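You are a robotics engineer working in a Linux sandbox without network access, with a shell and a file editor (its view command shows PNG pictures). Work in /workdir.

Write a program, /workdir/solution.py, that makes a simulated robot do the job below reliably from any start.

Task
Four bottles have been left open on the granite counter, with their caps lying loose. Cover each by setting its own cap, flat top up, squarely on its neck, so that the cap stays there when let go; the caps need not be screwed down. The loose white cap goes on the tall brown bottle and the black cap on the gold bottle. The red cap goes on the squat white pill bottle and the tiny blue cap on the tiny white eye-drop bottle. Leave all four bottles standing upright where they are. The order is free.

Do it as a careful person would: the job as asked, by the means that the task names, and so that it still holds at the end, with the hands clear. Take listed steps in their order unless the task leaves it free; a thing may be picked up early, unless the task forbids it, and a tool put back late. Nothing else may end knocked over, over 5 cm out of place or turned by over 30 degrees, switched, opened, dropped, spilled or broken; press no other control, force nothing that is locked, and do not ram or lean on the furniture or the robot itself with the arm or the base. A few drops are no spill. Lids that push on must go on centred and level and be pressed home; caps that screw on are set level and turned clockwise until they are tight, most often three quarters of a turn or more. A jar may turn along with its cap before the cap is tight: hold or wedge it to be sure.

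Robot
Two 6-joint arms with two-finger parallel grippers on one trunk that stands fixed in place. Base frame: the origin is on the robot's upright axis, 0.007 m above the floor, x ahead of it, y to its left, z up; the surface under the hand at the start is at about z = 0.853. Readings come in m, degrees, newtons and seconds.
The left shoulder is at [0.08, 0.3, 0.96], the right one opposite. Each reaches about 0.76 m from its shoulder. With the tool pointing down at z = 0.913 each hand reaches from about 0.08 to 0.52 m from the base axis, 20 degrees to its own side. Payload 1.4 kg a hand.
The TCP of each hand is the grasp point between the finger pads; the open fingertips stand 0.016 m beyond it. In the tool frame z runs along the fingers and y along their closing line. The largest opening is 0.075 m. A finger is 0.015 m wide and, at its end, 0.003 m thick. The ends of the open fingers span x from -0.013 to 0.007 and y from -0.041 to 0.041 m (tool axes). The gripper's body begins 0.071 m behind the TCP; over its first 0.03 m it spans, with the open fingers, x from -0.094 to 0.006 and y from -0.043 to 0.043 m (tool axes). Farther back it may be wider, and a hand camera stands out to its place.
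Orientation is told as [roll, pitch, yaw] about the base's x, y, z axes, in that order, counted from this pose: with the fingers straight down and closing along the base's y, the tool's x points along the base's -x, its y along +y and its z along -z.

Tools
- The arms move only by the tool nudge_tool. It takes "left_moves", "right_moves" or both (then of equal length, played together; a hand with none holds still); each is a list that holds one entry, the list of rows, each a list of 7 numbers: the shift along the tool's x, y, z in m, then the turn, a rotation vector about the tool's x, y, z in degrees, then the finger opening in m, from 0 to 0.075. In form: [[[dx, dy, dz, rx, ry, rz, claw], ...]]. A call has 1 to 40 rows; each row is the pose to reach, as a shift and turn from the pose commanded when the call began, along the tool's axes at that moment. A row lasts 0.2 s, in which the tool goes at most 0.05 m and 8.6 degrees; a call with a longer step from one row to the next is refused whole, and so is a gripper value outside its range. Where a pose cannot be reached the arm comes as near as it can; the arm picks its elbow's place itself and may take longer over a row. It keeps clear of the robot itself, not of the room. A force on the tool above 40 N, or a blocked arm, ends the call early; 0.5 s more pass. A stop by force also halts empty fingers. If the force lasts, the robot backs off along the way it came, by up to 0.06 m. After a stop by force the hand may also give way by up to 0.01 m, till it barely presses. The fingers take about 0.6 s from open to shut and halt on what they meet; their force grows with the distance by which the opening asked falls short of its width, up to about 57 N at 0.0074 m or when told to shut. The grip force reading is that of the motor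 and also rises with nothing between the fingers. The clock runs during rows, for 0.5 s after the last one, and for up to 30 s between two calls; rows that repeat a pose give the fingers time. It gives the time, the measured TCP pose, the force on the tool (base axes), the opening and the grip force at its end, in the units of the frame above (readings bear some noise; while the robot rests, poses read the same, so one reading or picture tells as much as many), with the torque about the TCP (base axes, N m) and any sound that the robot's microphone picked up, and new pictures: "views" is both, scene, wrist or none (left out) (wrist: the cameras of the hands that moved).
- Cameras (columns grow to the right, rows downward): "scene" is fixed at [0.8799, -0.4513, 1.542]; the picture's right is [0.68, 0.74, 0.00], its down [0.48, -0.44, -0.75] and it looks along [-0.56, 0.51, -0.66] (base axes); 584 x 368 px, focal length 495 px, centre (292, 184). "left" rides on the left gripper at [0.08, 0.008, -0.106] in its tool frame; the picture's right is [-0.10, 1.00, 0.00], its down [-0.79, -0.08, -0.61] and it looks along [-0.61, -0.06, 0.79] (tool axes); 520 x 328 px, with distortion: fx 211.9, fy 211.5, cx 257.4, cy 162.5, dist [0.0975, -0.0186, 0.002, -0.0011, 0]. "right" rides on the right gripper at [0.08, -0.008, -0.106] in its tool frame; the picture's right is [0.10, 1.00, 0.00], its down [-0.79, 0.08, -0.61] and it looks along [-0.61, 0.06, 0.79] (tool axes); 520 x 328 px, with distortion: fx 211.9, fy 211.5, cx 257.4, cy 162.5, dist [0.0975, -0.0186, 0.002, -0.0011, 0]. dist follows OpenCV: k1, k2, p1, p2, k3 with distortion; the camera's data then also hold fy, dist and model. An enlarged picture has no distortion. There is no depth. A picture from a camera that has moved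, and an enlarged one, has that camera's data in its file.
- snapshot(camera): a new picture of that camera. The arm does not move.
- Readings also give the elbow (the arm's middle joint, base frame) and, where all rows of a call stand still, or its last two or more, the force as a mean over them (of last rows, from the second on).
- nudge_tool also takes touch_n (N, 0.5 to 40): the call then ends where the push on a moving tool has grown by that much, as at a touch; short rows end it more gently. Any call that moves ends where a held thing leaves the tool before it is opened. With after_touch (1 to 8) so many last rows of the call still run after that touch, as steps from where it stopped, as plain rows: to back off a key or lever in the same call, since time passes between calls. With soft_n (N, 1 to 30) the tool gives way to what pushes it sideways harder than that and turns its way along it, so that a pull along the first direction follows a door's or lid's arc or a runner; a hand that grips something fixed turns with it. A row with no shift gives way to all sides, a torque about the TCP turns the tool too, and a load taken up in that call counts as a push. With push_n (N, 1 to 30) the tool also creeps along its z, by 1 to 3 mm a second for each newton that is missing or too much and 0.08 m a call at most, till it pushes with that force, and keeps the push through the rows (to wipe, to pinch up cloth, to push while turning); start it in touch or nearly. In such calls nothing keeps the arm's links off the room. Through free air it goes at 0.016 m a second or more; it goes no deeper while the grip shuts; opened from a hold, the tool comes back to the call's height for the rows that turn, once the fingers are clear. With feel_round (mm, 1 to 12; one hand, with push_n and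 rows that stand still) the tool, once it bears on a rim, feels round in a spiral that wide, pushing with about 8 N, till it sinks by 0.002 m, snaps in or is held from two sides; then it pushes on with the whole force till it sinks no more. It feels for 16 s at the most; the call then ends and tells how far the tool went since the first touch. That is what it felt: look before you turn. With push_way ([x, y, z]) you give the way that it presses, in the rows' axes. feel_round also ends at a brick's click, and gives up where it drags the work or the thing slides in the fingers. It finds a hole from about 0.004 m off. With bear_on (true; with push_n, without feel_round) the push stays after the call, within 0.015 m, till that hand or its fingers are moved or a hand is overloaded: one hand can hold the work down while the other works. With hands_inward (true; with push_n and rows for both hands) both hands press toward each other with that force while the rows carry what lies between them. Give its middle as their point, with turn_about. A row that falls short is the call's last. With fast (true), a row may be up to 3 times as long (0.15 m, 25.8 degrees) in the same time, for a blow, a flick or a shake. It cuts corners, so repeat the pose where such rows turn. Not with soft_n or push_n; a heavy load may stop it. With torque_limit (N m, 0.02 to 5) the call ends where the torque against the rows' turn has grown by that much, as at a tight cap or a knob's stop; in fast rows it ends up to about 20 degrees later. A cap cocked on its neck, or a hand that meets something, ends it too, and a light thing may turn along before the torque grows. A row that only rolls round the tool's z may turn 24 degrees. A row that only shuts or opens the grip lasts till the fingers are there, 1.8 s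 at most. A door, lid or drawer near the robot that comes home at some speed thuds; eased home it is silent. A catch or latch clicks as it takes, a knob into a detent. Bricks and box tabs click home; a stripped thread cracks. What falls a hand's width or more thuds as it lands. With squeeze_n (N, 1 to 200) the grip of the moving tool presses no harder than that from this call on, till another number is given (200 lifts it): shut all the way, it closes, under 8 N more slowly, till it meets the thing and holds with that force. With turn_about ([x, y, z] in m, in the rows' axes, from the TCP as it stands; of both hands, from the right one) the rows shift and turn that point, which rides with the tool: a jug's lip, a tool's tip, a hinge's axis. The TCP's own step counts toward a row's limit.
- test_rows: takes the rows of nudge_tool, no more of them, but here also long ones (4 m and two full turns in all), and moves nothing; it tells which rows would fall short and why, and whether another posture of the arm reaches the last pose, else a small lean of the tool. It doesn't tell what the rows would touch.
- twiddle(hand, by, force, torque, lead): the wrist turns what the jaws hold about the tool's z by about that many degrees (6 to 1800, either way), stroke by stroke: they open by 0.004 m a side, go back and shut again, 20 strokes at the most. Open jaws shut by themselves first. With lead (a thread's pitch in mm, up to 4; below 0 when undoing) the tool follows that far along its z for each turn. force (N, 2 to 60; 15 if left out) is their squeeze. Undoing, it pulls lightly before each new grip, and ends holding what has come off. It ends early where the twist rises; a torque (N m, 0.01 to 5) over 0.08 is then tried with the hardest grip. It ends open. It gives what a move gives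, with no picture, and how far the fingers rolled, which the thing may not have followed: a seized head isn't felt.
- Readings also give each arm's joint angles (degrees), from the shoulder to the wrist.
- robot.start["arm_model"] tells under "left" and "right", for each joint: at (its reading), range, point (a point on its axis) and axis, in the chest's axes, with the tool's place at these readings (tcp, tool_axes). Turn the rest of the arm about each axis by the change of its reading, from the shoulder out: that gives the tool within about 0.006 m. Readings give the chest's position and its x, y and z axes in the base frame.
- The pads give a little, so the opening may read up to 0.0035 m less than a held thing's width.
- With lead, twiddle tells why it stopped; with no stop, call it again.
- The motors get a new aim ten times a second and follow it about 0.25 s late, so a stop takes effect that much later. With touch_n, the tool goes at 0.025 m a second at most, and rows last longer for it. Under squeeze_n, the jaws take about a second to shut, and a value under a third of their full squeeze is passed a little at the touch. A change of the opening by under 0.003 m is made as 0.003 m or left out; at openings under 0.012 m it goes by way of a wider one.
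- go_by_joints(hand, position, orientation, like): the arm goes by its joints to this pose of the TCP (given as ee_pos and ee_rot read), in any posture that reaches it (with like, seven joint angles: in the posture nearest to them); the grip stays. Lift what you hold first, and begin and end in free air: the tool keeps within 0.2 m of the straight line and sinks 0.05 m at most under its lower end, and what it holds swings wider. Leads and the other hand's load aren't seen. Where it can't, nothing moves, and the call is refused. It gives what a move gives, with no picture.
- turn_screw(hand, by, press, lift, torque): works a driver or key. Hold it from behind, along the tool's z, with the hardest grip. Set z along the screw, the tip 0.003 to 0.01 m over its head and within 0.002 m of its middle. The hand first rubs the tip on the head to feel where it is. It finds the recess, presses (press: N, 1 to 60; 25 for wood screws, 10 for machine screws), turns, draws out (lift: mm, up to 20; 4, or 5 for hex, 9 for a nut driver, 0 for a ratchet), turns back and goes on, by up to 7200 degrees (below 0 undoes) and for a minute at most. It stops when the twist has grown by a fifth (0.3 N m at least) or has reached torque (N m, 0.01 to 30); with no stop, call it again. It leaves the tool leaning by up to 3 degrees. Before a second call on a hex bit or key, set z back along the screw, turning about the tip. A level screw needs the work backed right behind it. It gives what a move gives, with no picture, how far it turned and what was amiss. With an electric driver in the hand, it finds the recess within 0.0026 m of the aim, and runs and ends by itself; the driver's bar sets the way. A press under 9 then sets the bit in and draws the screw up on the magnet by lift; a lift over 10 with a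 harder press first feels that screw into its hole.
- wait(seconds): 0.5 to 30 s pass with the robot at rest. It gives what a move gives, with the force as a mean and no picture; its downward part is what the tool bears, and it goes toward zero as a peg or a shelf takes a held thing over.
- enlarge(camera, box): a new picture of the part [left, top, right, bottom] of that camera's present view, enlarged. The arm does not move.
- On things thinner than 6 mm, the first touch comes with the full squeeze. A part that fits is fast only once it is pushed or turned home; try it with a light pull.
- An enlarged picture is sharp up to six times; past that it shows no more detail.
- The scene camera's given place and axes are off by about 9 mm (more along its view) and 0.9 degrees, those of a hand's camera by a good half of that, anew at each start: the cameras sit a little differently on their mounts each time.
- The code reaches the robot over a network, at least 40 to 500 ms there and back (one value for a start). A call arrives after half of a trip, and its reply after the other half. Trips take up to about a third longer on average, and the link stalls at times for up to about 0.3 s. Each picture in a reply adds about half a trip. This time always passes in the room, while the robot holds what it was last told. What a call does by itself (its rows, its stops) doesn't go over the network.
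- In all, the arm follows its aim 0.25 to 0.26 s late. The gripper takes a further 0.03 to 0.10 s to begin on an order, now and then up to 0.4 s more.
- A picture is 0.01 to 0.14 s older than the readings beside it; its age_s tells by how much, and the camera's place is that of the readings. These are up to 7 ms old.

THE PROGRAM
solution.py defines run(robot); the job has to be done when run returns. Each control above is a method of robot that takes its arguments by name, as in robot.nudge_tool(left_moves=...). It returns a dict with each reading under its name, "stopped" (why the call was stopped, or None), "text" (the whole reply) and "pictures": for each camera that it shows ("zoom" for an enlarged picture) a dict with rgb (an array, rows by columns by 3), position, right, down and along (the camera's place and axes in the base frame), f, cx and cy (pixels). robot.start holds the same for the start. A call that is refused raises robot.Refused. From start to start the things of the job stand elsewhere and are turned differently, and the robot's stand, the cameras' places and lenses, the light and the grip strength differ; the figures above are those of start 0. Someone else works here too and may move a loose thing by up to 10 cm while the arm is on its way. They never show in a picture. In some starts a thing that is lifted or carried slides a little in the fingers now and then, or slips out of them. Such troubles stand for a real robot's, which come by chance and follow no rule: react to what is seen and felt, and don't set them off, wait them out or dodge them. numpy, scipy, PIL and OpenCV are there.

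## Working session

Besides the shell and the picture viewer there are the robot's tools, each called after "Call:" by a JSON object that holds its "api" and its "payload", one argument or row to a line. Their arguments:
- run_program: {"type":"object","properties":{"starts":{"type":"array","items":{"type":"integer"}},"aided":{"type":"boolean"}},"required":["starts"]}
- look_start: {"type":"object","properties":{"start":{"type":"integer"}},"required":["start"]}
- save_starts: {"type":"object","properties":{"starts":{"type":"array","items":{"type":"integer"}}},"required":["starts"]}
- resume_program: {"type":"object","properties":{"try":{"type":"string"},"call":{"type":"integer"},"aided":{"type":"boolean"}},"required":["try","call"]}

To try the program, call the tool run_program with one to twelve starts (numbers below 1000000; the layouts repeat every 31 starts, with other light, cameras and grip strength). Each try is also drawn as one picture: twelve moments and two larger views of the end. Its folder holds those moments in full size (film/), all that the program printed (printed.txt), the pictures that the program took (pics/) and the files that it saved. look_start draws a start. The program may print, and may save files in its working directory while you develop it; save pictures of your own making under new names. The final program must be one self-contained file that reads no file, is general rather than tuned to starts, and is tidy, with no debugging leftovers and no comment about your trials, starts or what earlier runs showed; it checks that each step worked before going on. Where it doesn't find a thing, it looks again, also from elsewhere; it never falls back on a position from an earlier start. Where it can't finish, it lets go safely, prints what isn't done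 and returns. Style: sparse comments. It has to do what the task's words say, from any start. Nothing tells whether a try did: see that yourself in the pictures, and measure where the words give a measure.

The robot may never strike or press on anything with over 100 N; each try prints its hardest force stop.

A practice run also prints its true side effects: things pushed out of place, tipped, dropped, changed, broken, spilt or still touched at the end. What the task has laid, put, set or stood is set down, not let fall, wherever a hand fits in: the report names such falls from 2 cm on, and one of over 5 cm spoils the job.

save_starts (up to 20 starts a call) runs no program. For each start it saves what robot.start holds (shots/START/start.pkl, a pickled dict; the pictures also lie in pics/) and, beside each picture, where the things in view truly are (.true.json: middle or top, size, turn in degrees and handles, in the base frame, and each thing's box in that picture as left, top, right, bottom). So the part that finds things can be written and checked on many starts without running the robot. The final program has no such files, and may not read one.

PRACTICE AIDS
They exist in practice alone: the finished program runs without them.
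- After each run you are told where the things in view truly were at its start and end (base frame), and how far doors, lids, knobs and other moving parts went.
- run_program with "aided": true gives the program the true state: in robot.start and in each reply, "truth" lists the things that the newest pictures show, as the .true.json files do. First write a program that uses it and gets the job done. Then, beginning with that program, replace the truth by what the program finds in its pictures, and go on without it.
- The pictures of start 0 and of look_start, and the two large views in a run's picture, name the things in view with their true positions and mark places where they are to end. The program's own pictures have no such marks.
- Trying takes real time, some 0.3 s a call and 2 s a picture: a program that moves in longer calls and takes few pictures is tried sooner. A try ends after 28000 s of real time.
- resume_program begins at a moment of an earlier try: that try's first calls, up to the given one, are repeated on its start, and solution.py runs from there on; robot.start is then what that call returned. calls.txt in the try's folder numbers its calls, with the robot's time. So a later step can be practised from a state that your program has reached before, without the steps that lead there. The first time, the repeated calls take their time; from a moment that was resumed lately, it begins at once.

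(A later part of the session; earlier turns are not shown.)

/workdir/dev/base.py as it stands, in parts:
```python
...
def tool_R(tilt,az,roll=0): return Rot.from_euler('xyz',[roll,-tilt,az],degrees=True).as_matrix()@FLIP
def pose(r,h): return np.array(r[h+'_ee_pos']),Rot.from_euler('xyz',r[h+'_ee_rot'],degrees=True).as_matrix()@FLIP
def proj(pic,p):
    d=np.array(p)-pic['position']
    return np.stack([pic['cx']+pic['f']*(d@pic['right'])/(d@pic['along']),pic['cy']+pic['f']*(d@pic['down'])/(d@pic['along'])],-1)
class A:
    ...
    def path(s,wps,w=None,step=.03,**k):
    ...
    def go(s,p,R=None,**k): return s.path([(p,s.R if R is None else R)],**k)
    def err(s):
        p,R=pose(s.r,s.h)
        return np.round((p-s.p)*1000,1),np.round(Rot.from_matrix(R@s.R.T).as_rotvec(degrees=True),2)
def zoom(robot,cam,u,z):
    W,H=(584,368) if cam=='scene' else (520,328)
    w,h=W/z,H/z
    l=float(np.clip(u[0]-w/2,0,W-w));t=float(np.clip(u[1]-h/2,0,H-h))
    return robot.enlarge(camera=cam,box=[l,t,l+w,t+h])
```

```bash
cd /workdir/runs/004_start0; cat log.txt | tr -s ' '; ls pics/*.png | tr '\n' ' ' | sed 's/pics\///g'; cat > /workdir/dev/mont.py <<'E'
import sys
from PIL import Image,ImageDraw
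def mont(fs,out='/workdir/dev/a.png',cols=3,w=520,h=328):
    rows=(len(fs)+cols-1)//cols
    im=Image.new('RGB',(w*cols,h*rows))
    for i,n in enumerate(fs):
        t=(Image.open(n) if isinstance(n,str) else Image.fromarray(n)).convert('RGB').resize((w,h),Image.LANCZOS)
        if isinstance(n,str): ImageDraw.Draw(t).text((3,3),n.split('/')[-1],fill=(0,255,0))
        im.paste(t,(w*(i%cols),h*(i//cols)))
    im.save(out)
if __name__=='__main__':
    c=int(sys.argv[1]); w=min(520,1560//c)
    mont(sys.argv[2:],cols=c,w=w,h=int(w*328/520))
E
python3 /workdir/dev/mont.py 3 $(ls pics/*.png | sed -n '4p;7,10p') $(ls pics/*.png | tail -4)
```

```text
above [ 0.8 -1.9 -1.4] [-0.29 0.37 0.25] [ 549.8 189.1 1003.6] [12.8, 20.4, 0.0, 83.8, 31.0, 90.5, 1.0]
at [ 2. -0.8 7.3] [-0.57 -0.7 0.37] [551. 190.2 962.3] [12.7, 20.7, 0.0, 93.5, 20.0, 90.5, 1.0]
ax0 2 [-0.6 -1.1 2.3] [-0.39 -0.12 0.35] [550.4 189.9 957.3] [12.8, 21.2, 0.0, 93.5, 20.0, 90.5, 1.0]
ax0 4 [-2. -1.4 0.7] [-0.28 0.06 0.32] [551. 189.6 955.7] [12.7, 21.5, 0.0, 93.4, 20.0, 90.5, 0.9]
ax0 6 [-1.4 -1.1 1.5] [-0.32 -0.14 0.32] [553.6 189.9 956.5] [12.7, 21.9, 0.0, 92.8, 20.0, 90.5, 0.9]
ax0 8 [-0.6 -1.2 1.6] [-0.36 -0.33 0.32] [556.4 189.8 956.6] [12.6, 22.4, 0.0, 92.2, 20.1, 90.5, 0.8]
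ax0 10 [-1.2 -1.3 1.9] [-0.36 -0.33 0.32] [557.8 189.7 956.9] [12.6, 22.6, 0.0, 91.8, 20.2, 90.4, 0.8]
ax0 12 [-0.7 -1.7 2.3] [-0.31 -0.45 0.29] [560.3 189.3 957.3] [12.6, 23.1, 0.0, 91.0, 20.4, 90.4, 0.8]
ax0 10 [ 1.3 -1.6 2.6] [-0.31 -0.45 0.29] [560.3 189.4 957.6] [12.6, 23.1, 0.0, 91.0, 20.4, 90.5, 0.7]
ax0 8 [ 2.2 -1.4 1. ] [-0.27 -0.25 0.29] [559.2 189.6 956. ] [12.6, 23.1, 0.0, 91.3, 20.4, 90.5, 0.7]
ax0 6 [ 1. -1. -3.6] [-0.13 0.43 0.29] [556. 190. 951.4] [12.6, 23.1, 0.0, 92.0, 20.3, 90.5, 0.7]
ax0 4 [-0.1 -0.9 -6.7] [0.04 0.91 0.26] [552.9 190.1 948.3] [12.6, 22.9, 0.0, 92.7, 20.3, 90.5, 0.8]
ax0 2 [-0.5 -0.2 -4.8] [0.02 0.81 0.26] [550.5 190.8 950.2] [12.7, 22.2, 0.0, 93.3, 20.3, 90.5, 0.8]
ax0 0 [-1. 0.1 -5.5] [0.06 1.01 0.26] [548. 191.1 949.5] [12.7, 21.8, 0.0, 93.9, 20.3, 90.5, 0.8]
ax0 -2 [-0.8 -0.2 -6.5] [0.07 1.01 0.16] [546.2 190.8 948.5] [12.7, 21.5, 0.0, 94.5, 20.0, 90.5, 0.8]
ax0 -4 [-0.8 0. -6. ] [0.07 1.01 0.16] [544.2 191. 949. ] [12.8, 21.1, 0.0, 95.1, 19.9, 90.5, 0.8]
ax0 -6 [-0.1 -0.1 -5.4] [0.05 0.91 0.16] [542.9 190.9 949.6] [12.8, 20.6, 0.0, 95.5, 19.8, 90.5, 0.8]
ax0 -8 [ 0. 0.5 -4.9] [0.07 1.01 0.16] [541. 191.5 950.1] [12.8, 20.2, 0.0, 96.0, 19.8, 90.5, 0.8]
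ax0 -10 [ 0.2 0.8 -5.2] [0.07 1.01 0.16] [539.2 191.8 949.8] [12.8, 19.9, 0.0, 96.5, 19.6, 90.5, 0.8]
ax0 -12 [-0.1 1. -5.9] [0.07 1.01 0.06] [536.9 192. 949.1] [12.9, 19.5, 0.0, 97.2, 19.4, 90.5, 0.8]
ax0 0 [-2.6 0.4 2.9] [-0.27 -0.25 0.19] [546.4 191.4 957.9] [12.7, 20.2, 0.0, 94.9, 19.6, 90.5, 0.7]
ax1 2 [-2.3 -0.7 2.8] [-0.2 -0.26 0.26] [546.7 192.3 957.8] [12.6, 20.2, 0.0, 94.9, 19.6, 90.5, 0.7]
ax1 4 [-2.2 -1.2 2.6] [-0.13 -0.28 0.33] [546.8 193.8 957.6] [12.4, 20.2, 0.0, 94.9, 19.6, 90.4, 0.6]
ax1 6 [-1.8 -1.2 2.5] [-0.06 -0.29 0.4 ] [547.2 195.8 957.5] [12.2, 20.2, 0.0, 94.9, 19.6, 90.4, 0.4]
ax1 8 [-1.4 -1.6 2.1] [-0.04 -0.2 0.4 ] [547.6 197.4 957.1] [11.9, 20.3, 0.0, 94.9, 19.6, 90.2, 0.3]
ax1 10 [-0.7 -1.2 2.1] [-0.04 -0.2 0.4 ] [548.3 199.8 957.1] [11.6, 20.3, 0.0, 94.9, 19.6, 90.0, 0.0]
ax1 12 [-0.5 -1.3 2. ] [-0.04 -0.2 0.4 ] [548.5 201.7 957. ] [11.3, 20.3, 0.0, 94.9, 19.6, 89.8, -0.2]
ax1 10 [-0.4 0.2 2.2] [-0.04 -0.2 0.3 ] [548.6 201.2 957.2] [11.4, 20.3, 0.0, 94.9, 19.6, 89.9, -0.2]
ax1 8 [-0.8 0.9 2.1] [-0.04 -0.2 0.2 ] [548.2 199.9 957.1] [11.6, 20.3, 0.0, 94.9, 19.6, 89.9, -0.2]
ax1 6 [-0.8 2.4 2.1] [-0.04 -0.2 0.2 ] [548.2 199.4 957.1] [11.6, 20.3, 0.0, 94.9, 19.6, 89.9, -0.1]
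ax1 4 [-1.5 1.6 2.1] [-0.04 -0.2 -0.1 ] [547.5 196.6 957.1] [12.0, 20.3, 0.0, 94.9, 19.6, 90.0, -0.1]
ax1 2 [-2.1 1.6 2. ] [-0.04 -0.2 -0.2 ] [546.9 194.6 957. ] [12.2, 20.3, 0.0, 94.9, 19.6, 90.1, 0.1]
ax1 0 [-2.3 1.3 2. ] [-0.04 -0.2 -0.2 ] [546.7 192.3 957. ] [12.5, 20.3, 0.0, 94.9, 19.6, 90.3, 0.3]
ax1 -2 [-2.5 1.8 1.7] [-0.04 -0.2 -0.2 ] [546.5 190.8 956.7] [12.8, 20.4, 0.0, 94.8, 19.6, 90.5, 0.4]
ax1 -4 [-1.5 1.4 1.9] [-0.06 -0.29 -0.2 ] [547.5 188.4 956.9] [13.0, 20.6, 0.0, 94.5, 19.6, 90.6, 0.6]
ax1 -6 [-1.8 1.1 1.9] [-0.06 -0.29 -0.2 ] [547.2 186.1 956.9] [13.4, 20.7, 0.0, 94.4, 19.6, 90.9, 0.8]
ax1 -8 [-2.5 1.3 1.9] [-0.06 -0.29 -0.1 ] [546.5 184.3 956.9] [13.6, 20.7, 0.0, 94.5, 19.6, 91.1, 1.0]
ax1 -10 [-1.6 1.5 2.5] [-0.08 -0.39 -0.1 ] [547.4 182.5 957.5] [13.8, 20.8, 0.0, 94.2, 19.6, 91.2, 1.2]
ax1 -12 [-1.4 1.1 3. ] [-0.08 -0.39 -0.1 ] [547.6 180.1 958. ] [14.2, 20.9, 0.0, 94.0, 19.7, 91.4, 1.4]
ax1 0 [ 0.3 -3. 3.1] [-0.17 -0.47 0.13] [549.3 188. 958.1] [13.1, 20.9, 0.0, 94.0, 19.7, 90.9, 0.9]
ax2 2 [ 0.1 -2.2 1.1] [-0.08 -0.39 0.3 ] [549.1 188.8 958.1] [13.0, 20.9, 0.0, 94.0, 19.8, 90.9, 0.9]
ax2 4 [-1.2 -1.8 -2. ] [ 0. -0. 0.3] [547.8 189.2 957. ] [13.0, 20.9, 0.0, 94.0, 20.2, 90.9, 0.9]
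ax2 6 [-1.3 -1.2 -4.4] [0.04 0.2 0.4 ] [547.7 189.8 956.6] [13.0, 20.9, 0.0, 94.0, 20.4, 90.9, 0.9]
ax2 8 [-1.2 -1.1 -4.2] [0.06 0.29 0.4 ] [547.8 189.9 958.8] [12.9, 20.9, 0.0, 93.4, 21.0, 90.9, 0.9]
ax2 10 [-1.1 -1.2 -4.4] [0.06 0.29 0.4 ] [547.9 189.8 960.6] [12.9, 20.9, 0.0, 93.1, 21.4, 90.9, 0.9]
ax2 12 [-1. -1.2 -5. ] [0.08 0.39 0.4 ] [548. 189.8 962. ] [12.9, 20.9, 0.0, 92.7, 21.8, 90.9, 0.9]
ax2 10 [-1. -1.3 -3. ] [0.06 0.29 0.4 ] [548. 189.7 962. ] [13.0, 20.9, 0.0, 92.7, 21.8, 90.9, 0.9]
ax2 8 [-1. -1.3 -1.1] [0.06 0.29 0.4 ] [548. 189.7 961.9] [13.0, 20.9, 0.0, 92.7, 21.8, 90.9, 0.9]
ax2 6 [-0.9 -1.3 -0.4] [0.04 0.2 0.4 ] [548.1 189.7 960.6] [12.9, 20.9, 0.0, 93.1, 21.3, 90.9, 0.9]
ax2 4 [-0.7 -1.5 1.3] [0.02 0.1 0.4 ] [548.3 189.5 960.3] [13.0, 20.9, 0.0, 93.1, 21.1, 90.9, 0.9]
ax2 2 [-1.5 -1.5 1.1] [0.04 0.2 0.3 ] [547.5 189.5 958.1] [13.0, 20.9, 0.0, 93.7, 20.6, 90.9, 1.0]
ax2 0 [-1.7 -1.2 1.2] [0.04 0.2 0.4 ] [547.3 189.8 956.2] [12.9, 20.9, 0.0, 94.1, 20.2, 90.9, 0.9]
ax2 -2 [-1.2 -1.4 2.9] [ 0. -0. 0.4] [547.8 189.6 955.9] [13.0, 20.9, 0.0, 94.2, 19.9, 90.9, 0.9]
ax2 -4 [-1.5 -1. 2.6] [ 0. -0. 0.4] [547.5 190. 953.6] [13.0, 20.9, 0.0, 94.7, 19.4, 90.9, 0.9]
ax2 -6 [-1.1 -1.2 4.6] [-0.02 -0.1 0.4 ] [547.9 189.8 953.6] [13.0, 20.9, 0.0, 94.8, 19.2, 90.9, 0.9]
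ax2 -8 [-0.9 -1.4 5. ] [-0.06 -0.29 0.4 ] [548.1 189.6 952. ] [13.0, 20.9, 0.0, 95.3, 18.5, 90.9, 0.9]
ax2 -10 [-2.1 -0.9 4.2] [-0.02 -0.1 0.4 ] [546.9 190.1 949.2] [13.0, 20.9, 0.0, 95.8, 18.1, 90.9, 0.9]
ax2 -12 [-1.2 -1.3 5.9] [-0.08 -0.39 0.4 ] [547.8 189.7 948.9] [13.0, 21.0, 0.0, 96.0, 17.7, 90.9, 0.9]
ax2 0 [-3.4 -0.7 -4.6] [0.1 0.49 0.4 ] [545.6 190.3 950.4] [12.9, 20.9, 0.0, 95.3, 19.3, 90.9, 0.9]
000_left.png 000_right.png 000_scene.png 005_left.png 005_scene.png 006_zoom.png 007_zoom.png 008_left.png 009_zoom.png 013_zoom.png 016_zoom.png 020_zoom.png 023_zoom.png 027_zoom.png 030_zoom.png 034_zoom.png 037_zoom.png 041_zoom.png 043_zoom.png 046_zoom.png 050_zoom.png 054_zoom.png 057_zoom.png 061_zoom.png 064_zoom.png 068_zoom.png 071_zoom.png 075_zoom.png 077_zoom.png 080_zoom.png 084_zoom.png 087_zoom.png 091_zoom.png 094_zoom.png 098_zoom.png 101_zoom.png 105_zoom.png 108_zoom.png 111_zoom.png 113_right.png 113_scene.png 114_zoom.png 116_left.png 117_zoom.png 
```

View /workdir/dev/a.png

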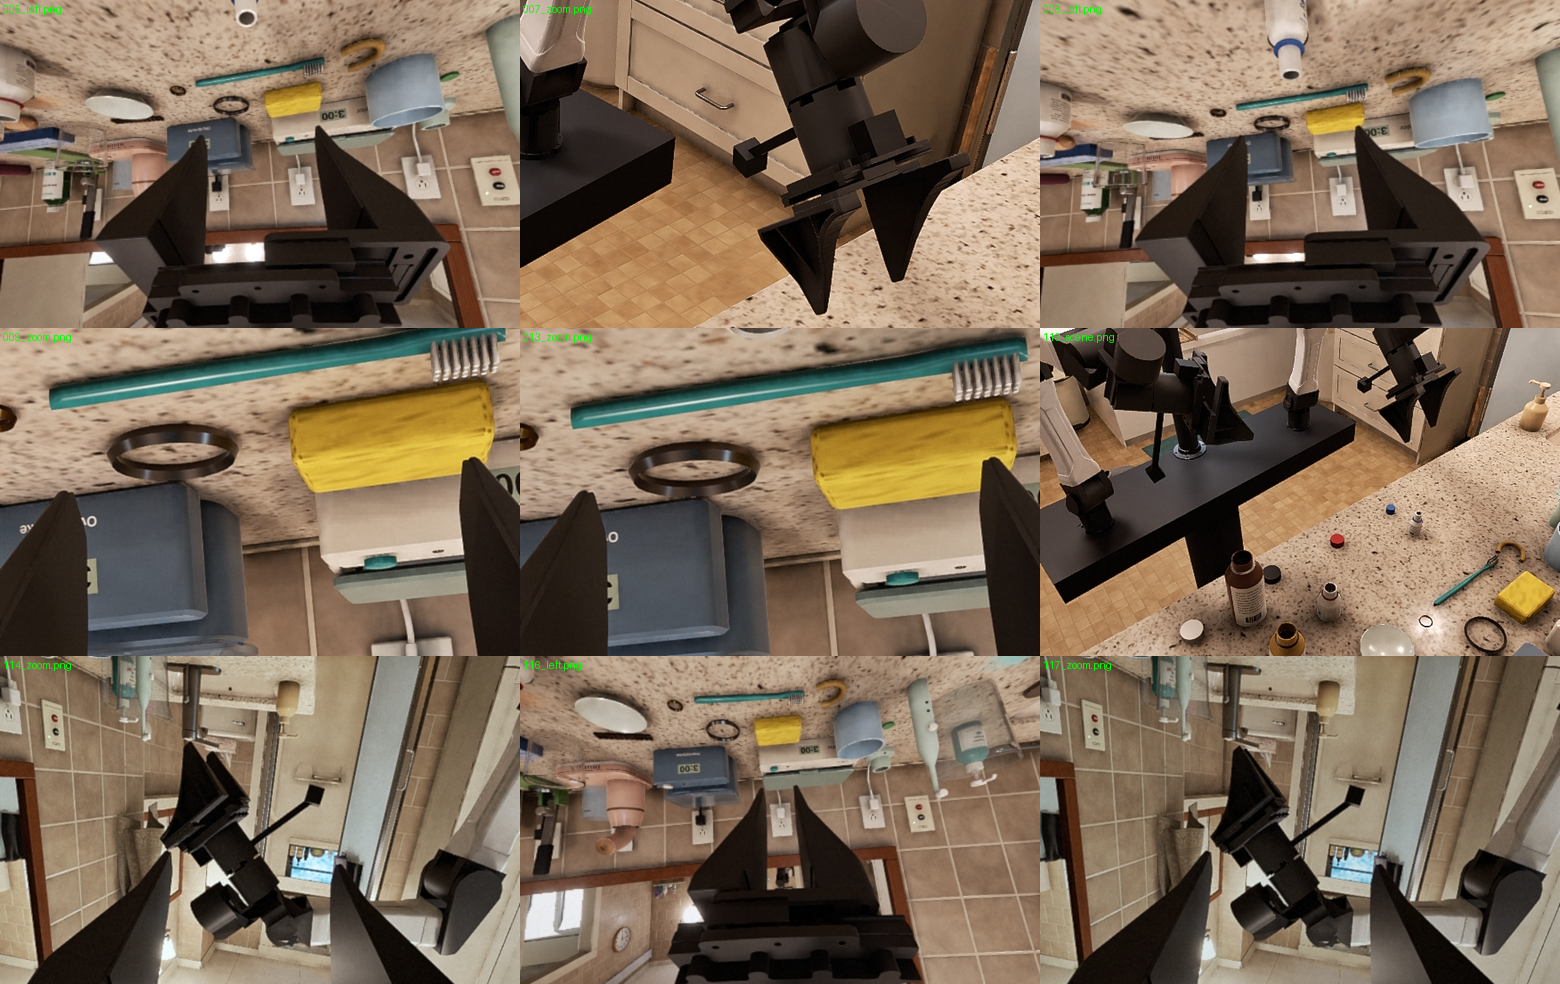

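```bash
cd /workdir && cat >> dev/base.py <<'E'
class Kin:
    def __init__(s,start,h):
        m=start['arm_model'][h];k=[0,1,3,4,5,6];c=np.array(start['chest position'])
        s.at=np.radians(m['at'])[k];s.pt=np.array(m['point'])[k]+c;s.ax=np.array(m['axis'])[k];s.ax/=np.linalg.norm(s.ax,axis=1)[:,None]
        s.tcp=np.array(m['tcp'])+c;s.R=Rot.from_matrix(np.array(m['tool_axes']).T).as_matrix()
    def fk(s,q):
        R=np.eye(3);t=np.zeros(3);P=[];X=[]
        for i in range(6):
            P.append(R@s.pt[i]+t);X.append(R@s.ax[i])
            Q=Rot.from_rotvec(s.ax[i]*(q[i]-s.at[i])).as_matrix()
            t=t+R@(s.pt[i]-Q@s.pt[i]);R=R@Q
        p=R@s.tcp+t;P=np.array(P);X=np.array(X)
        return p,R@s.R,np.vstack([np.cross(X,p-P).T,X.T])
    def ik(s,p,R,q):
        q=np.array(q)
        for _ in range(8):
            a,B,J=s.fk(q);q=q+np.linalg.solve(J,np.r_[p-a,Rot.from_matrix(R@B.T).as_rotvec()])
        return q
def joints(r,h): return np.radians(r[h+'_joint angles'])[[0,1,3,4,5,6]]
E
cat > dev/an1.py <<'E'
import sys; sys.path.insert(0,'dev')
from base import *
import cv2
np.set_printoptions(precision=2,suppress=True,linewidth=200,floatmode='fixed')
st=pickle.load(open('shots/0/start.pkl','rb'));K=Kin(st,'left')
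log=pickle.load(open('runs/004_start0/log.pkl','rb'))
ref=None
for tag,p,R,r,z in log[1:40]:
    q=joints(r,'left');pm,Rm=pose(r,'left');qm=K.ik(pm,Rm,q);qc=K.ik(p,R,q)
    s=''
    if z:
        pic=z['pictures']['zoom'];g=pic['rgb']
        if ref is None: ref=g[40:160,90:420].copy();
        m=cv2.matchTemplate(g,ref,cv2.TM_CCOEFF_NORMED);_,v,_,l=cv2.minMaxLoc(m)
        u=proj(pic,[.78,.14,.86])
        s=f'{np.degrees((np.array(l)+[165,60]-u)/pic["f"])} {v:.2f}'
    print(f'{tag:8}',np.degrees(qm-qc),s)
E
python3 dev/an1.py
```

```text
at       [-0.02 -0.37 -0.72  0.29 -0.03  0.54] [-1.71 -0.56] 1.00
ax0 2    [ 0.11 -0.31  0.01  0.10  0.08  0.57] 
ax0 4    [ 0.21 -0.39  0.38  0.01  0.17  0.57] [-1.51 -0.48] 0.95
ax0 6    [ 0.15 -0.44  0.38 -0.14  0.14  0.53] 
ax0 8    [ 0.14 -0.40  0.42 -0.42  0.13  0.52] [-1.57 -0.53] 0.99
ax0 10   [ 0.17 -0.54  0.55 -0.41  0.15  0.54] 
ax0 12   [ 0.23 -0.50  0.46 -0.46  0.22  0.51] [-1.65 -0.58] 0.95
ax0 10   [ 0.16 -0.09 -0.20 -0.22  0.17  0.46] 
ax0 8    [ 0.11  0.29 -0.48 -0.12  0.13  0.43] [-1.47 -0.52] 0.98
ax0 6    [ 0.08  0.68 -0.35  0.07  0.11  0.42] 
ax0 4    [ 0.12  0.91 -0.23  0.22  0.16  0.38] [-1.41 -0.36] 0.88
ax0 2    [ 0.04  0.64 -0.23  0.39  0.10  0.32] 
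ax0 0    [ 0.01  0.68 -0.23  0.55  0.08  0.31] [-1.43 -0.26] 0.84
ax0 -2   [ 0.03  0.79 -0.14  0.35  0.02  0.24] 
ax0 -4   [-0.00  0.76 -0.20  0.45 -0.00  0.23] [-1.46 -0.27] 0.81
ax0 -6   [-0.01  0.81 -0.36  0.45 -0.01  0.22] 
ax0 -8   [-0.09  0.85 -0.57  0.72 -0.07  0.16] [-1.51 -0.23] 0.78
ax0 -10  [-0.14  0.89 -0.55  0.66 -0.10  0.13] 
ax0 -12  [-0.18  0.85 -0.33  0.48 -0.20  0.03] [-1.38 -0.23] 0.74
ax0 0    [-0.01 -0.89  0.72 -0.13 -0.02  0.27] [-1.52 -0.48] 0.91
ax1 2    [ 0.17 -0.77  0.58 -0.11  0.21  0.40] 
ax1 4    [ 0.27 -0.72  0.55 -0.13  0.38  0.47] [-1.25 -0.46] 0.90
ax1 6    [ 0.30 -0.63  0.45 -0.12  0.50  0.49] 
ax1 8    [ 0.34 -0.45  0.24  0.01  0.53  0.52] [-1.19 -0.42] 0.89
ax1 10   [ 0.27 -0.32  0.06  0.05  0.47  0.47] 
ax1 12   [ 0.27 -0.27  0.02  0.05  0.48  0.48] [-1.21 -0.42] 0.89
ax1 10   [ 0.05 -0.32  0.04  0.08  0.24  0.25] 
ax1 8    [-0.06 -0.43  0.22  0.01  0.10  0.10] [-1.53 -0.44] 0.89
ax1 6    [-0.26 -0.50  0.31 -0.01 -0.04 -0.04] 
ax1 4    [-0.19 -0.61  0.46 -0.05 -0.21 -0.21] [-1.73 -0.32] 0.89
ax1 2    [-0.20 -0.73  0.66 -0.13 -0.28 -0.28] 
ax1 0    [-0.15 -0.76  0.70 -0.14 -0.24 -0.25] [-1.72 -0.38] 0.89
ax1 -2   [-0.21 -0.82  0.85 -0.23 -0.29 -0.29] 
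ax1 -4   [-0.18 -0.66  0.65 -0.29 -0.27 -0.27] [-1.77 -0.40] 0.91
ax1 -6   [-0.13 -0.71  0.71 -0.31 -0.23 -0.24] 
ax1 -8   [-0.11 -0.87  0.93 -0.37 -0.14 -0.15] [-1.80 -0.41] 0.92
ax1 -10  [-0.16 -0.78  0.73 -0.35 -0.18 -0.20] 
ax1 -12  [-0.11 -0.74  0.56 -0.22 -0.14 -0.16] [-1.92 -0.45] 0.94
ax1 0    [ 0.40 -0.25 -0.09 -0.16  0.33  0.42] [-1.34 -0.48] 0.95
```

```bash
cd /workdir && cat > solution.py <<'E'
import sys; sys.path.insert(0,'/workdir/dev')
from base import *
np.set_printoptions(precision=1,suppress=True,linewidth=250,floatmode='fixed')
def run(robot):
    f=open('log.txt','w'); log=[]
    L=A(robot,'left');K=Kin(robot.start,'left')
    L.go(L.p+[0,0,.1])
    P=np.array([.58,.19,.99]);R=tool_R(45,-12)
    L.go(P+[0,0,.04],R);L.go(P,R)
    def rec(tag):
        log.append((tag,L.p.copy(),L.R.copy(),L.r));return L.err()[0]
    E=[rec('w')]
    for t in (.5,.5,1,2,5):
        L.r=robot.wait(seconds=t);E.append(rec('w'))
    print('wait\n',np.array(E).T,file=f)
    for ax,st in ((2,1),(0,.5),(1,.5)):
        M=[]
        for d in [*range(-1,-15,-1),*range(-13,9),*range(7,-1,-1)]:
            L.go(P+np.eye(3)[ax]*d*st/1000);rec(f's{ax}');M.append((pose(L.r,'left')[0]-P)*1000)
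        print('steps',ax,st,'\n',np.array(M).T,file=f)
    rng=np.random.default_rng(0)
    def jrows(qs):
        rows=[]
        for q in qs:
            p,Q,_=K.fk(q)
            rows.append([*map(float,L.R.T@(p-L.p)),*map(float,Rot.from_matrix(L.R.T@Q).as_rotvec(degrees=True)),L.w])
        L.r=robot.nudge_tool(left_moves=[rows]);L.p,L.R=p,Q
    D=np.radians([.3,.8,-.7,.5,-.4,.4])
    for name,amp,hold,n in (('none',0,1,1),('a1.5h1',1.5,1,20),('a2.5h1',2.5,1,20),('a1.5h2',1.5,2,10),('a1.5h2long',1.5,2,19),('a1.0h1',1.,1,10)):
        E=[];Q=[]
        for i in range(12):
            T=P+rng.uniform(-.004,.004,3);q=K.ik(T,R,joints(L.r,'left'))
            qs=[q+D*amp*(1-k/n)*(-1)**k for k in range(n) for _ in range(hold)]+[q]
            jrows(qs);E.append(rec(name));Q.append(np.degrees(K.ik(*pose(L.r,'left'),q)-q))
        print(name,'mean',np.mean(E,0),'sd',np.std(E,0).round(2).tolist(),'q',np.mean(Q,0).round(2).tolist(),np.std(Q,0).round(2).tolist(),file=f)
    pickle.dump(log,open('log.pkl','wb'))
E
```

```text
(no output)
```

Call:
{"api": "run_program", "payload": {
  "starts": [0],
  "aided": true
}}

```text
start 0: the program ran to its end; ended at 511 s after 212 calls; force stops 0; side effects: none; picture: runs/005_start0/film.png
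truly, at the start (base frame, m): eye drops cap middle [0.472, 0.205, 0.861], turned -5.0 degrees; eye drops middle [0.549, 0.191, 0.882], turned -177.0 degrees; pain relief cap middle [0.457, 0.046, 0.861], turned -5.0 degrees; pain relief middle [0.564, -0.089, 0.889], turned -41.0 degrees; fish oil cap middle [0.432, -0.113, 0.861], turned -5.0 degrees; fish oil middle [0.591, -0.211, 0.904], turned -37.0 degrees; peroxide cap middle [0.435, -0.294, 0.861], turned -5.0 degrees; peroxide middle [0.465, -0.194, 0.927], turned -108.0 degrees; third oak chest top drawer middle [0.611, -0.416, 0.744], slid to 0.0 (shut 0.0, open 0.42); calcium tablet middle [0.633, -0.511, 0.86], turned 75.0 degrees; night guard middle [0.717, 0.293, 0.858], turned 15.0 degrees; toothbrush middle [0.698, 0.153, 0.863], turned 83.0 degrees; first oak chest top drawer middle [0.687, 0.39, 0.744], slid to 0.0 (shut 0.0, open 0.42); calcium tablet middle [0.631, -0.535, 0.86], turned -5.0 degrees; pill dish middle [0.644, -0.524, 0.858], turned -5.0 degrees; calcium tablet middle [0.657, -0.514, 0.86], turned 115.0 degrees
truly, at the end (base frame, m): eye drops cap middle [0.472, 0.205, 0.861], turned -5.0 degrees; eye drops middle [0.549, 0.191, 0.882], turned -177.0 degrees; pain relief cap middle [0.457, 0.046, 0.861], turned -5.0 degrees; pain relief middle [0.564, -0.089, 0.889], turned -41.0 degrees; fish oil cap middle [0.432, -0.113, 0.861], turned -5.0 degrees; fish oil middle [0.591, -0.211, 0.904], turned -37.0 degrees; peroxide cap middle [0.435, -0.294, 0.861], turned -5.0 degrees; peroxide middle [0.465, -0.194, 0.927], turned -108.0 degrees; toothbrush middle [0.698, 0.153, 0.863], turned 83.0 degrees; night guard middle [0.717, 0.293, 0.858], turned 15.0 degrees; gold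 ring middle [0.696, 0.023, 0.856], turned -5.0 degrees; yellow sponge middle [0.791, 0.19, 0.868]; silver bangle middle [0.781, 0.075, 0.858], turned -5.0 degrees; third oak chest top drawer middle [0.611, -0.416, 0.744], slid to 0.0 (shut 0.0, open 0.42); soaking cup middle [0.807, 0.354, 0.89], turned -5.0 degrees; electric toothbrush middle [0.745, 0.44, 0.956], turned -95.0 degrees
truly, parts that move: third oak chest top drawer slides from 0 (shut) to 420 (open) mm: 0 at the start, 0 to 0 on the way, 0 at the end; first oak chest top drawer slides from 0 (shut) to 420 (open) mm: 0 at the start, 0 to 0 on the way, 0 at the end
```

```bash
cd /workdir; cat $(ls -d runs/*|tail -1)/log.txt | tr -s ' '
```

```text
wait
 [[-2.1 -2.1 -2.1 -2.1 -2.1 -2.1]
 [ 1.6 1.6 1.6 1.6 1.6 1.6]
 [ 3.9 3.7 3.7 3.7 3.7 3.7]]
steps 2 1 
 [[-1.7 -1.3 -1.4 -0.8 -0.3 0.0 -0.6 -0.1 -0.8 -1.1 -0.9 -0.7 -0.9 -0.4 -0.9 -0.9 -0.9 -0.9 -0.8 -0.2 -0.5 -0.5 -0.5 -0.2 -0.3 0.0 0.4 0.1 -0.5 -0.9 -1.2 -1.0 -1.5 -1.1 -0.2 -0.3 -0.2 -0.4 -0.3 -0.3 -0.3 -0.6 -1.0 -0.9]
 [ 1.4 1.6 1.4 1.4 1.1 1.0 0.7 0.4 0.8 0.6 0.6 0.6 0.8 1.0 0.7 0.7 0.7 0.7 0.7 0.4 0.6 0.4 0.5 0.4 0.4 0.1 0.1 0.3 0.4 0.6 0.5 0.5 0.7 0.3 0.4 0.3 0.3 0.0 0.1 0.2 0.2 0.4 0.4 0.5]
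 [ 3.8 2.5 2.4 2.9 2.1 2.1 0.8 -0.8 -1.9 -4.5 -4.9 -4.8 -6.8 -6.9 -7.8 -7.8 -7.8 -7.7 -7.0 -5.4 -5.5 -4.1 -4.0 -1.7 -0.9 1.0 1.8 1.8 1.8 1.9 1.8 3.9 3.8 5.3 8.2 8.3 8.2 8.4 8.4 8.2 8.2 7.2 4.1 4.0]]
steps 0 0.5 
 [[-1.0 -1.6 -2.0 -2.4 -2.4 -2.4 -3.7 -3.7 -3.7 -4.8 -5.1 -5.5 -6.1 -6.1 -6.1 -6.1 -6.0 -6.0 -6.0 -5.6 -5.6 -5.6 -3.8 -3.5 -3.5 -2.5 -1.9 -1.2 -1.2 -1.2 0.3 0.3 0.3 1.8 1.8 2.2 2.2 2.1 2.1 2.1 2.1 1.9 1.9 0.9]
 [ 0.2 0.4 0.2 0.3 0.3 0.3 0.4 0.5 0.4 0.8 0.7 0.8 1.0 1.0 1.0 1.1 0.9 0.9 1.0 0.8 0.9 0.9 0.6 0.5 0.5 0.7 0.3 0.1 0.1 0.1 0.4 0.5 0.5 0.6 0.0 0.0 0.0 -0.2 -0.2 0.0 0.0 -0.1 -0.1 -0.1]
 [ 4.1 2.3 2.0 0.4 0.4 0.4 -2.6 -2.5 -2.5 -4.3 -4.8 -6.0 -6.5 -6.5 -6.5 -6.6 -6.7 -6.6 -6.6 -6.1 -6.0 -6.0 -2.5 -2.0 -2.0 -0.7 0.9 1.6 1.6 1.6 2.0 2.0 2.0 3.0 2.7 3.1 3.2 3.3 3.3 3.3 3.3 3.1 3.1 0.8]]
steps 1 0.5 
 [[ 0.8 0.8 0.8 0.8 0.5 0.5 0.5 0.3 0.2 0.2 -0.2 -0.2 -0.2 -0.5 -0.4 -0.4 -0.2 -0.2 -0.1 -0.3 -0.3 0.0 0.1 0.1 0.1 0.2 0.3 0.3 0.6 0.6 0.8 0.8 0.9 1.0 1.2 1.2 1.0 1.0 0.9 0.7 0.3 0.4 0.4 0.4]
 [-0.4 -0.6 -0.6 -0.6 -1.9 -1.9 -2.1 -3.1 -3.1 -3.1 -4.7 -4.7 -4.7 -6.1 -5.7 -5.7 -5.3 -5.3 -4.9 -4.5 -4.5 -4.1 -3.3 -3.3 -3.3 -2.9 -2.6 -2.4 -1.5 -1.4 0.3 0.3 0.8 1.1 1.8 3.0 2.7 2.7 2.3 2.0 0.9 1.3 1.0 1.0]
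 [ 0.8 0.7 0.7 0.7 0.6 0.6 0.6 0.5 0.7 0.7 0.6 0.6 0.6 0.6 0.6 0.6 0.6 0.6 0.5 0.5 0.5 0.6 0.5 0.5 0.5 0.5 0.5 0.5 0.4 0.6 0.6 0.6 0.7 0.7 0.6 0.5 -0.2 -0.4 -0.5 -0.4 -0.4 -0.4 -0.4 -0.4]]
none mean [-0.5 0.3 -1.3] sd [1.3, 0.96, 3.97] q [0.0, 0.05, 0.11, 0.05, 0.11, 0.13] [0.13, 0.55, 0.4, 0.36, 0.14, 0.15]
a1.5h1 mean [-0.6 0.1 -1.6] sd [0.53, 0.49, 1.18] q [0.02, 0.09, 0.07, 0.12, 0.03, 0.02] [0.06, 0.13, 0.24, 0.18, 0.08, 0.05]
a2.5h1 mean [-0.3 0.3 -1.8] sd [0.37, 0.47, 1.76] q [-0.02, 0.19, -0.05, 0.19, -0.0, -0.02] [0.05, 0.15, 0.28, 0.21, 0.08, 0.08]
a1.5h2 mean [-0.3 0.2 -1.4] sd [0.57, 0.35, 1.34] q [-0.01, 0.09, 0.09, 0.02, 0.03, -0.01] [0.05, 0.17, 0.2, 0.2, 0.09, 0.07]
a1.5h2long mean [-0.7 0.0 -1.0] sd [0.42, 0.26, 1.28] q [0.01, -0.03, 0.18, 0.0, -0.01, -0.01] [0.04, 0.14, 0.1, 0.12, 0.07, 0.1]
a1.0h1 mean [-0.9 0.2 -1.6] sd [0.46, 0.48, 2.42] q [-0.02, 0.02, 0.18, 0.08, -0.04, -0.01] [0.04, 0.29, 0.17, 0.15, 0.1, 0.06]
```

```bash
cd /workdir && cat > dev/an2.py <<'E'
import sys; sys.path.insert(0,'dev')
from base import *
import cv2
np.set_printoptions(precision=2,suppress=True,linewidth=200,floatmode='fixed')
st=pickle.load(open('shots/0/start.pkl','rb'));K=Kin(st,'left')
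log=pickle.load(open('runs/005_start0/log.pkl','rb'))
QC=[];QM=[];TA=[]
for tag,p,R,r in log[:138]:
    q=joints(r,'left');pm,Rm=pose(r,'left');qm=K.ik(pm,Rm,q);qc=K.ik(p,R,q)
    J=K.fk(qm)[2];TA.append(J.T@np.r_[r['left_force'],r['left_ft_torque']]);QC.append(qc);QM.append(qm)
QC,QM,TA=np.degrees(QC),np.degrees(QM),np.array(TA)
im=np.full((6*150,1400,3),255,np.uint8)
for j in range(6):
    lo=min(QC[:,j].min(),QM[:,j].min());hi=max(QC[:,j].max(),QM[:,j].max())
    k=np.polyfit(QC[:,j]-QM[:,j],TA[:,j],1);print(j,k,np.std(TA[:,j]-np.polyval(k,QC[:,j]-QM[:,j])),np.std(TA[:,j]))
    for y,c in ((QC[:,j],(255,0,0)),(QM[:,j],(0,0,255)),(QM[:,j]+(TA[:,j]-k[1])/k[0],(0,170,0))):
        pts=np.c_[np.arange(len(y))*10+10,j*150+140-(y-lo)/(hi-lo)*130].astype(np.int32)
        cv2.polylines(im,[pts],False,c,1,cv2.LINE_AA)
        for p in pts: cv2.circle(im,tuple(map(int,p)),2,c,-1)
    cv2.putText(im,f'J{j+1} span {hi-lo:.2f}',(0,j*150+15),0,.5,(0,0,0))
cv2.imwrite('dev/a.png',im)
E
python3 dev/an2.py
```

```text
0 [-1.27  0.04] 0.2791964973645726 0.32574638515077087
1 [ 0.19 -0.01] 0.7277104611479694 0.7324109459726104
2 [-2.35  0.98] 0.8162178421757778 1.282676433711296
3 [1.65 0.95] 0.6183356559420848 0.8737882277288098
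4 [ 0.21 -0.04] 0.08895323676721428 0.09649321857131113
5 [-0.14 -0.01] 0.03684769739469917 0.04117664679751902
```

View /workdir/dev/a.png

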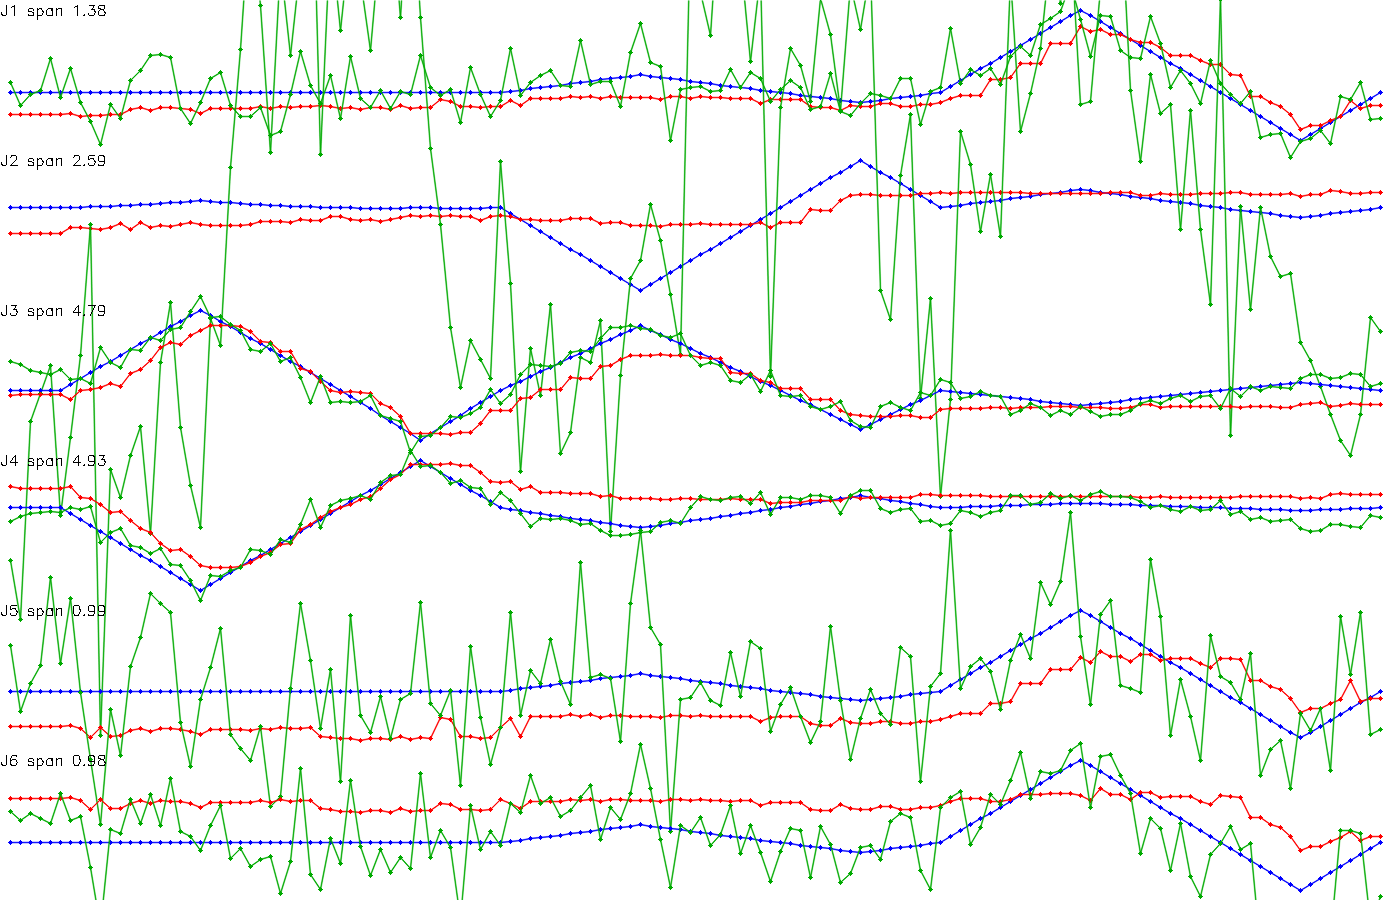

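```bash
cd /workdir && cat > solution.py <<'E'
import sys; sys.path.insert(0,'/workdir/dev')
from base import *
np.set_printoptions(precision=4,suppress=True,linewidth=250)
def run(robot):
    f=open('log.txt','w'); log=[]
    arms={h:A(robot,h) for h in ('left','right')}
    sc=robot.start['pictures']['scene'];T={}
    def upd(r):
        for t in r.get('truth',[]): T[t['name']]=t
    upd(robot.start)
    def park(a): a.go([.36,.33 if a.h=='left' else -.33,1.1],tool_R(30,0))
    for a in arms.values(): a.go(a.p+[0,0,.1]);park(a)
    def shot(a,tag,p,z,cam=None):
        cam=cam or a.h
        if z==1: r=robot.snapshot(camera=cam);pic=r['pictures'][cam]
        else:
            if cam=='scene': c=sc
            else:
                P,R=pose(a.r,a.h);c=dict(robot.start['pictures'][cam]);P0,R0=pose(robot.start,a.h);M=R@R0.T
                c['position']=P+M@(c['position']-P0)
                for k in ('right','down','along'): c[k]=M@c[k]
            r=zoom(robot,cam,proj(c,p),z);pic=r['pictures']['zoom']
        upd(r);log.append(dict(tag=tag,cam=cam,pic=pic,truth={k:dict(v) for k,v in T.items()},read={k:v for k,v in a.r.items() if k!='pictures'}))
    def settle(a,p,n=2):
        for i in range(n): a.go(a.p+p-pose(a.r,a.h)[0])
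    for n,h,tilt in (('eye drops','left',30),('pain relief','left',42),('fish oil','right',45),('peroxide','right',48)):
        a=arms[h];base=np.array([.06,.3 if h=='left' else -.3]);cn=n+' cap'
        c=np.array(T[cn]['centre']);b=np.array(T[n]['centre']);b[2]=T[n]['foot_top_z'][1];dia=T[cn]['size'][0]
        az=lambda p:np.degrees(np.arctan2(*(p[:2]-base)[::-1]))
        R=tool_R(tilt,az(c))
        a.go(c+[0,0,.2],R,w=dia+.024);a.go(c+[0,0,.05]);shot(a,'look '+cn,c,1);shot(a,'look '+cn,c,3)
        a.go(c+[0,0,.025]);settle(a,c+[0,0,.025],1);shot(a,'near '+cn,c,3)
        a.go(a.p-[0,0,.011]);settle(a,c+[0,0,.012]);shot(a,'at '+cn,c,4)
        a.path([(a.p,a.R)]*6,w=0.,squeeze_n=15);print(cn,a.r[h+'_width'],a.r[h+'_finger_force'],file=f);shot(a,'shut '+cn,c,4)
        a.go(c+[0,0,.2]);shot(a,'up '+cn,pose(a.r,h)[0]-[0,0,.01],4)
        print(' off',np.array(T[cn]['centre'])-pose(a.r,h)[0],T[cn]['tilt'],file=f)
        a.go(a.p+[0,0,.05],tool_R(tilt+55,az(c)));P,Q=pose(a.r,h);shot(a,'under '+cn,P+Q@R.T@[0,0,-.012],5)
        a.go(c+[0,0,.2],R)
        R=tool_R(tilt,az(b));a.go(b+[0,0,.06],R);a.go(b+[0,0,.04]);shot(a,'hover '+n,b,1);shot(a,'hover '+n,b+[0,0,.01],2.5)
        for gap in (.012,.006,.003,.001,-.002,-.005,-.008,-.011):
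            e=b+[0,0,.008+gap]-T[cn]['centre'];e[2]=max(e[2],-.005) if gap<.005 else e[2]
            a.go(a.p+e);shot(a,f'gap{gap} '+n,b,4)
            print(' ',gap,(np.array(T[cn]['centre'])-b-[0,0,.008])*1000,T[cn]['tilt'],T[n]['centre'],T[n]['tilt'],pose(a.r,h)[0],a.r[h+'_force'],file=f)
            if gap==.003: shot(a,'scene '+n,b,6,'scene')
        a.path([(a.p,a.R)]*4,w=dia+.02);shot(a,'open '+n,b,4)
        a.go(a.p+[-.03,0,.04]);shot(a,'away '+n,b,3);print('  end',np.array(T[cn]['centre'])-T[n]['centre'],T[cn]['foot_top_z'],T[n]['foot_top_z'],T[cn]['tilt'],file=f)
        a.go([*c[:2],1.1]);park(a)
    pickle.dump(log,open('log.pkl','wb'))
E
```

```text
(no output)
```

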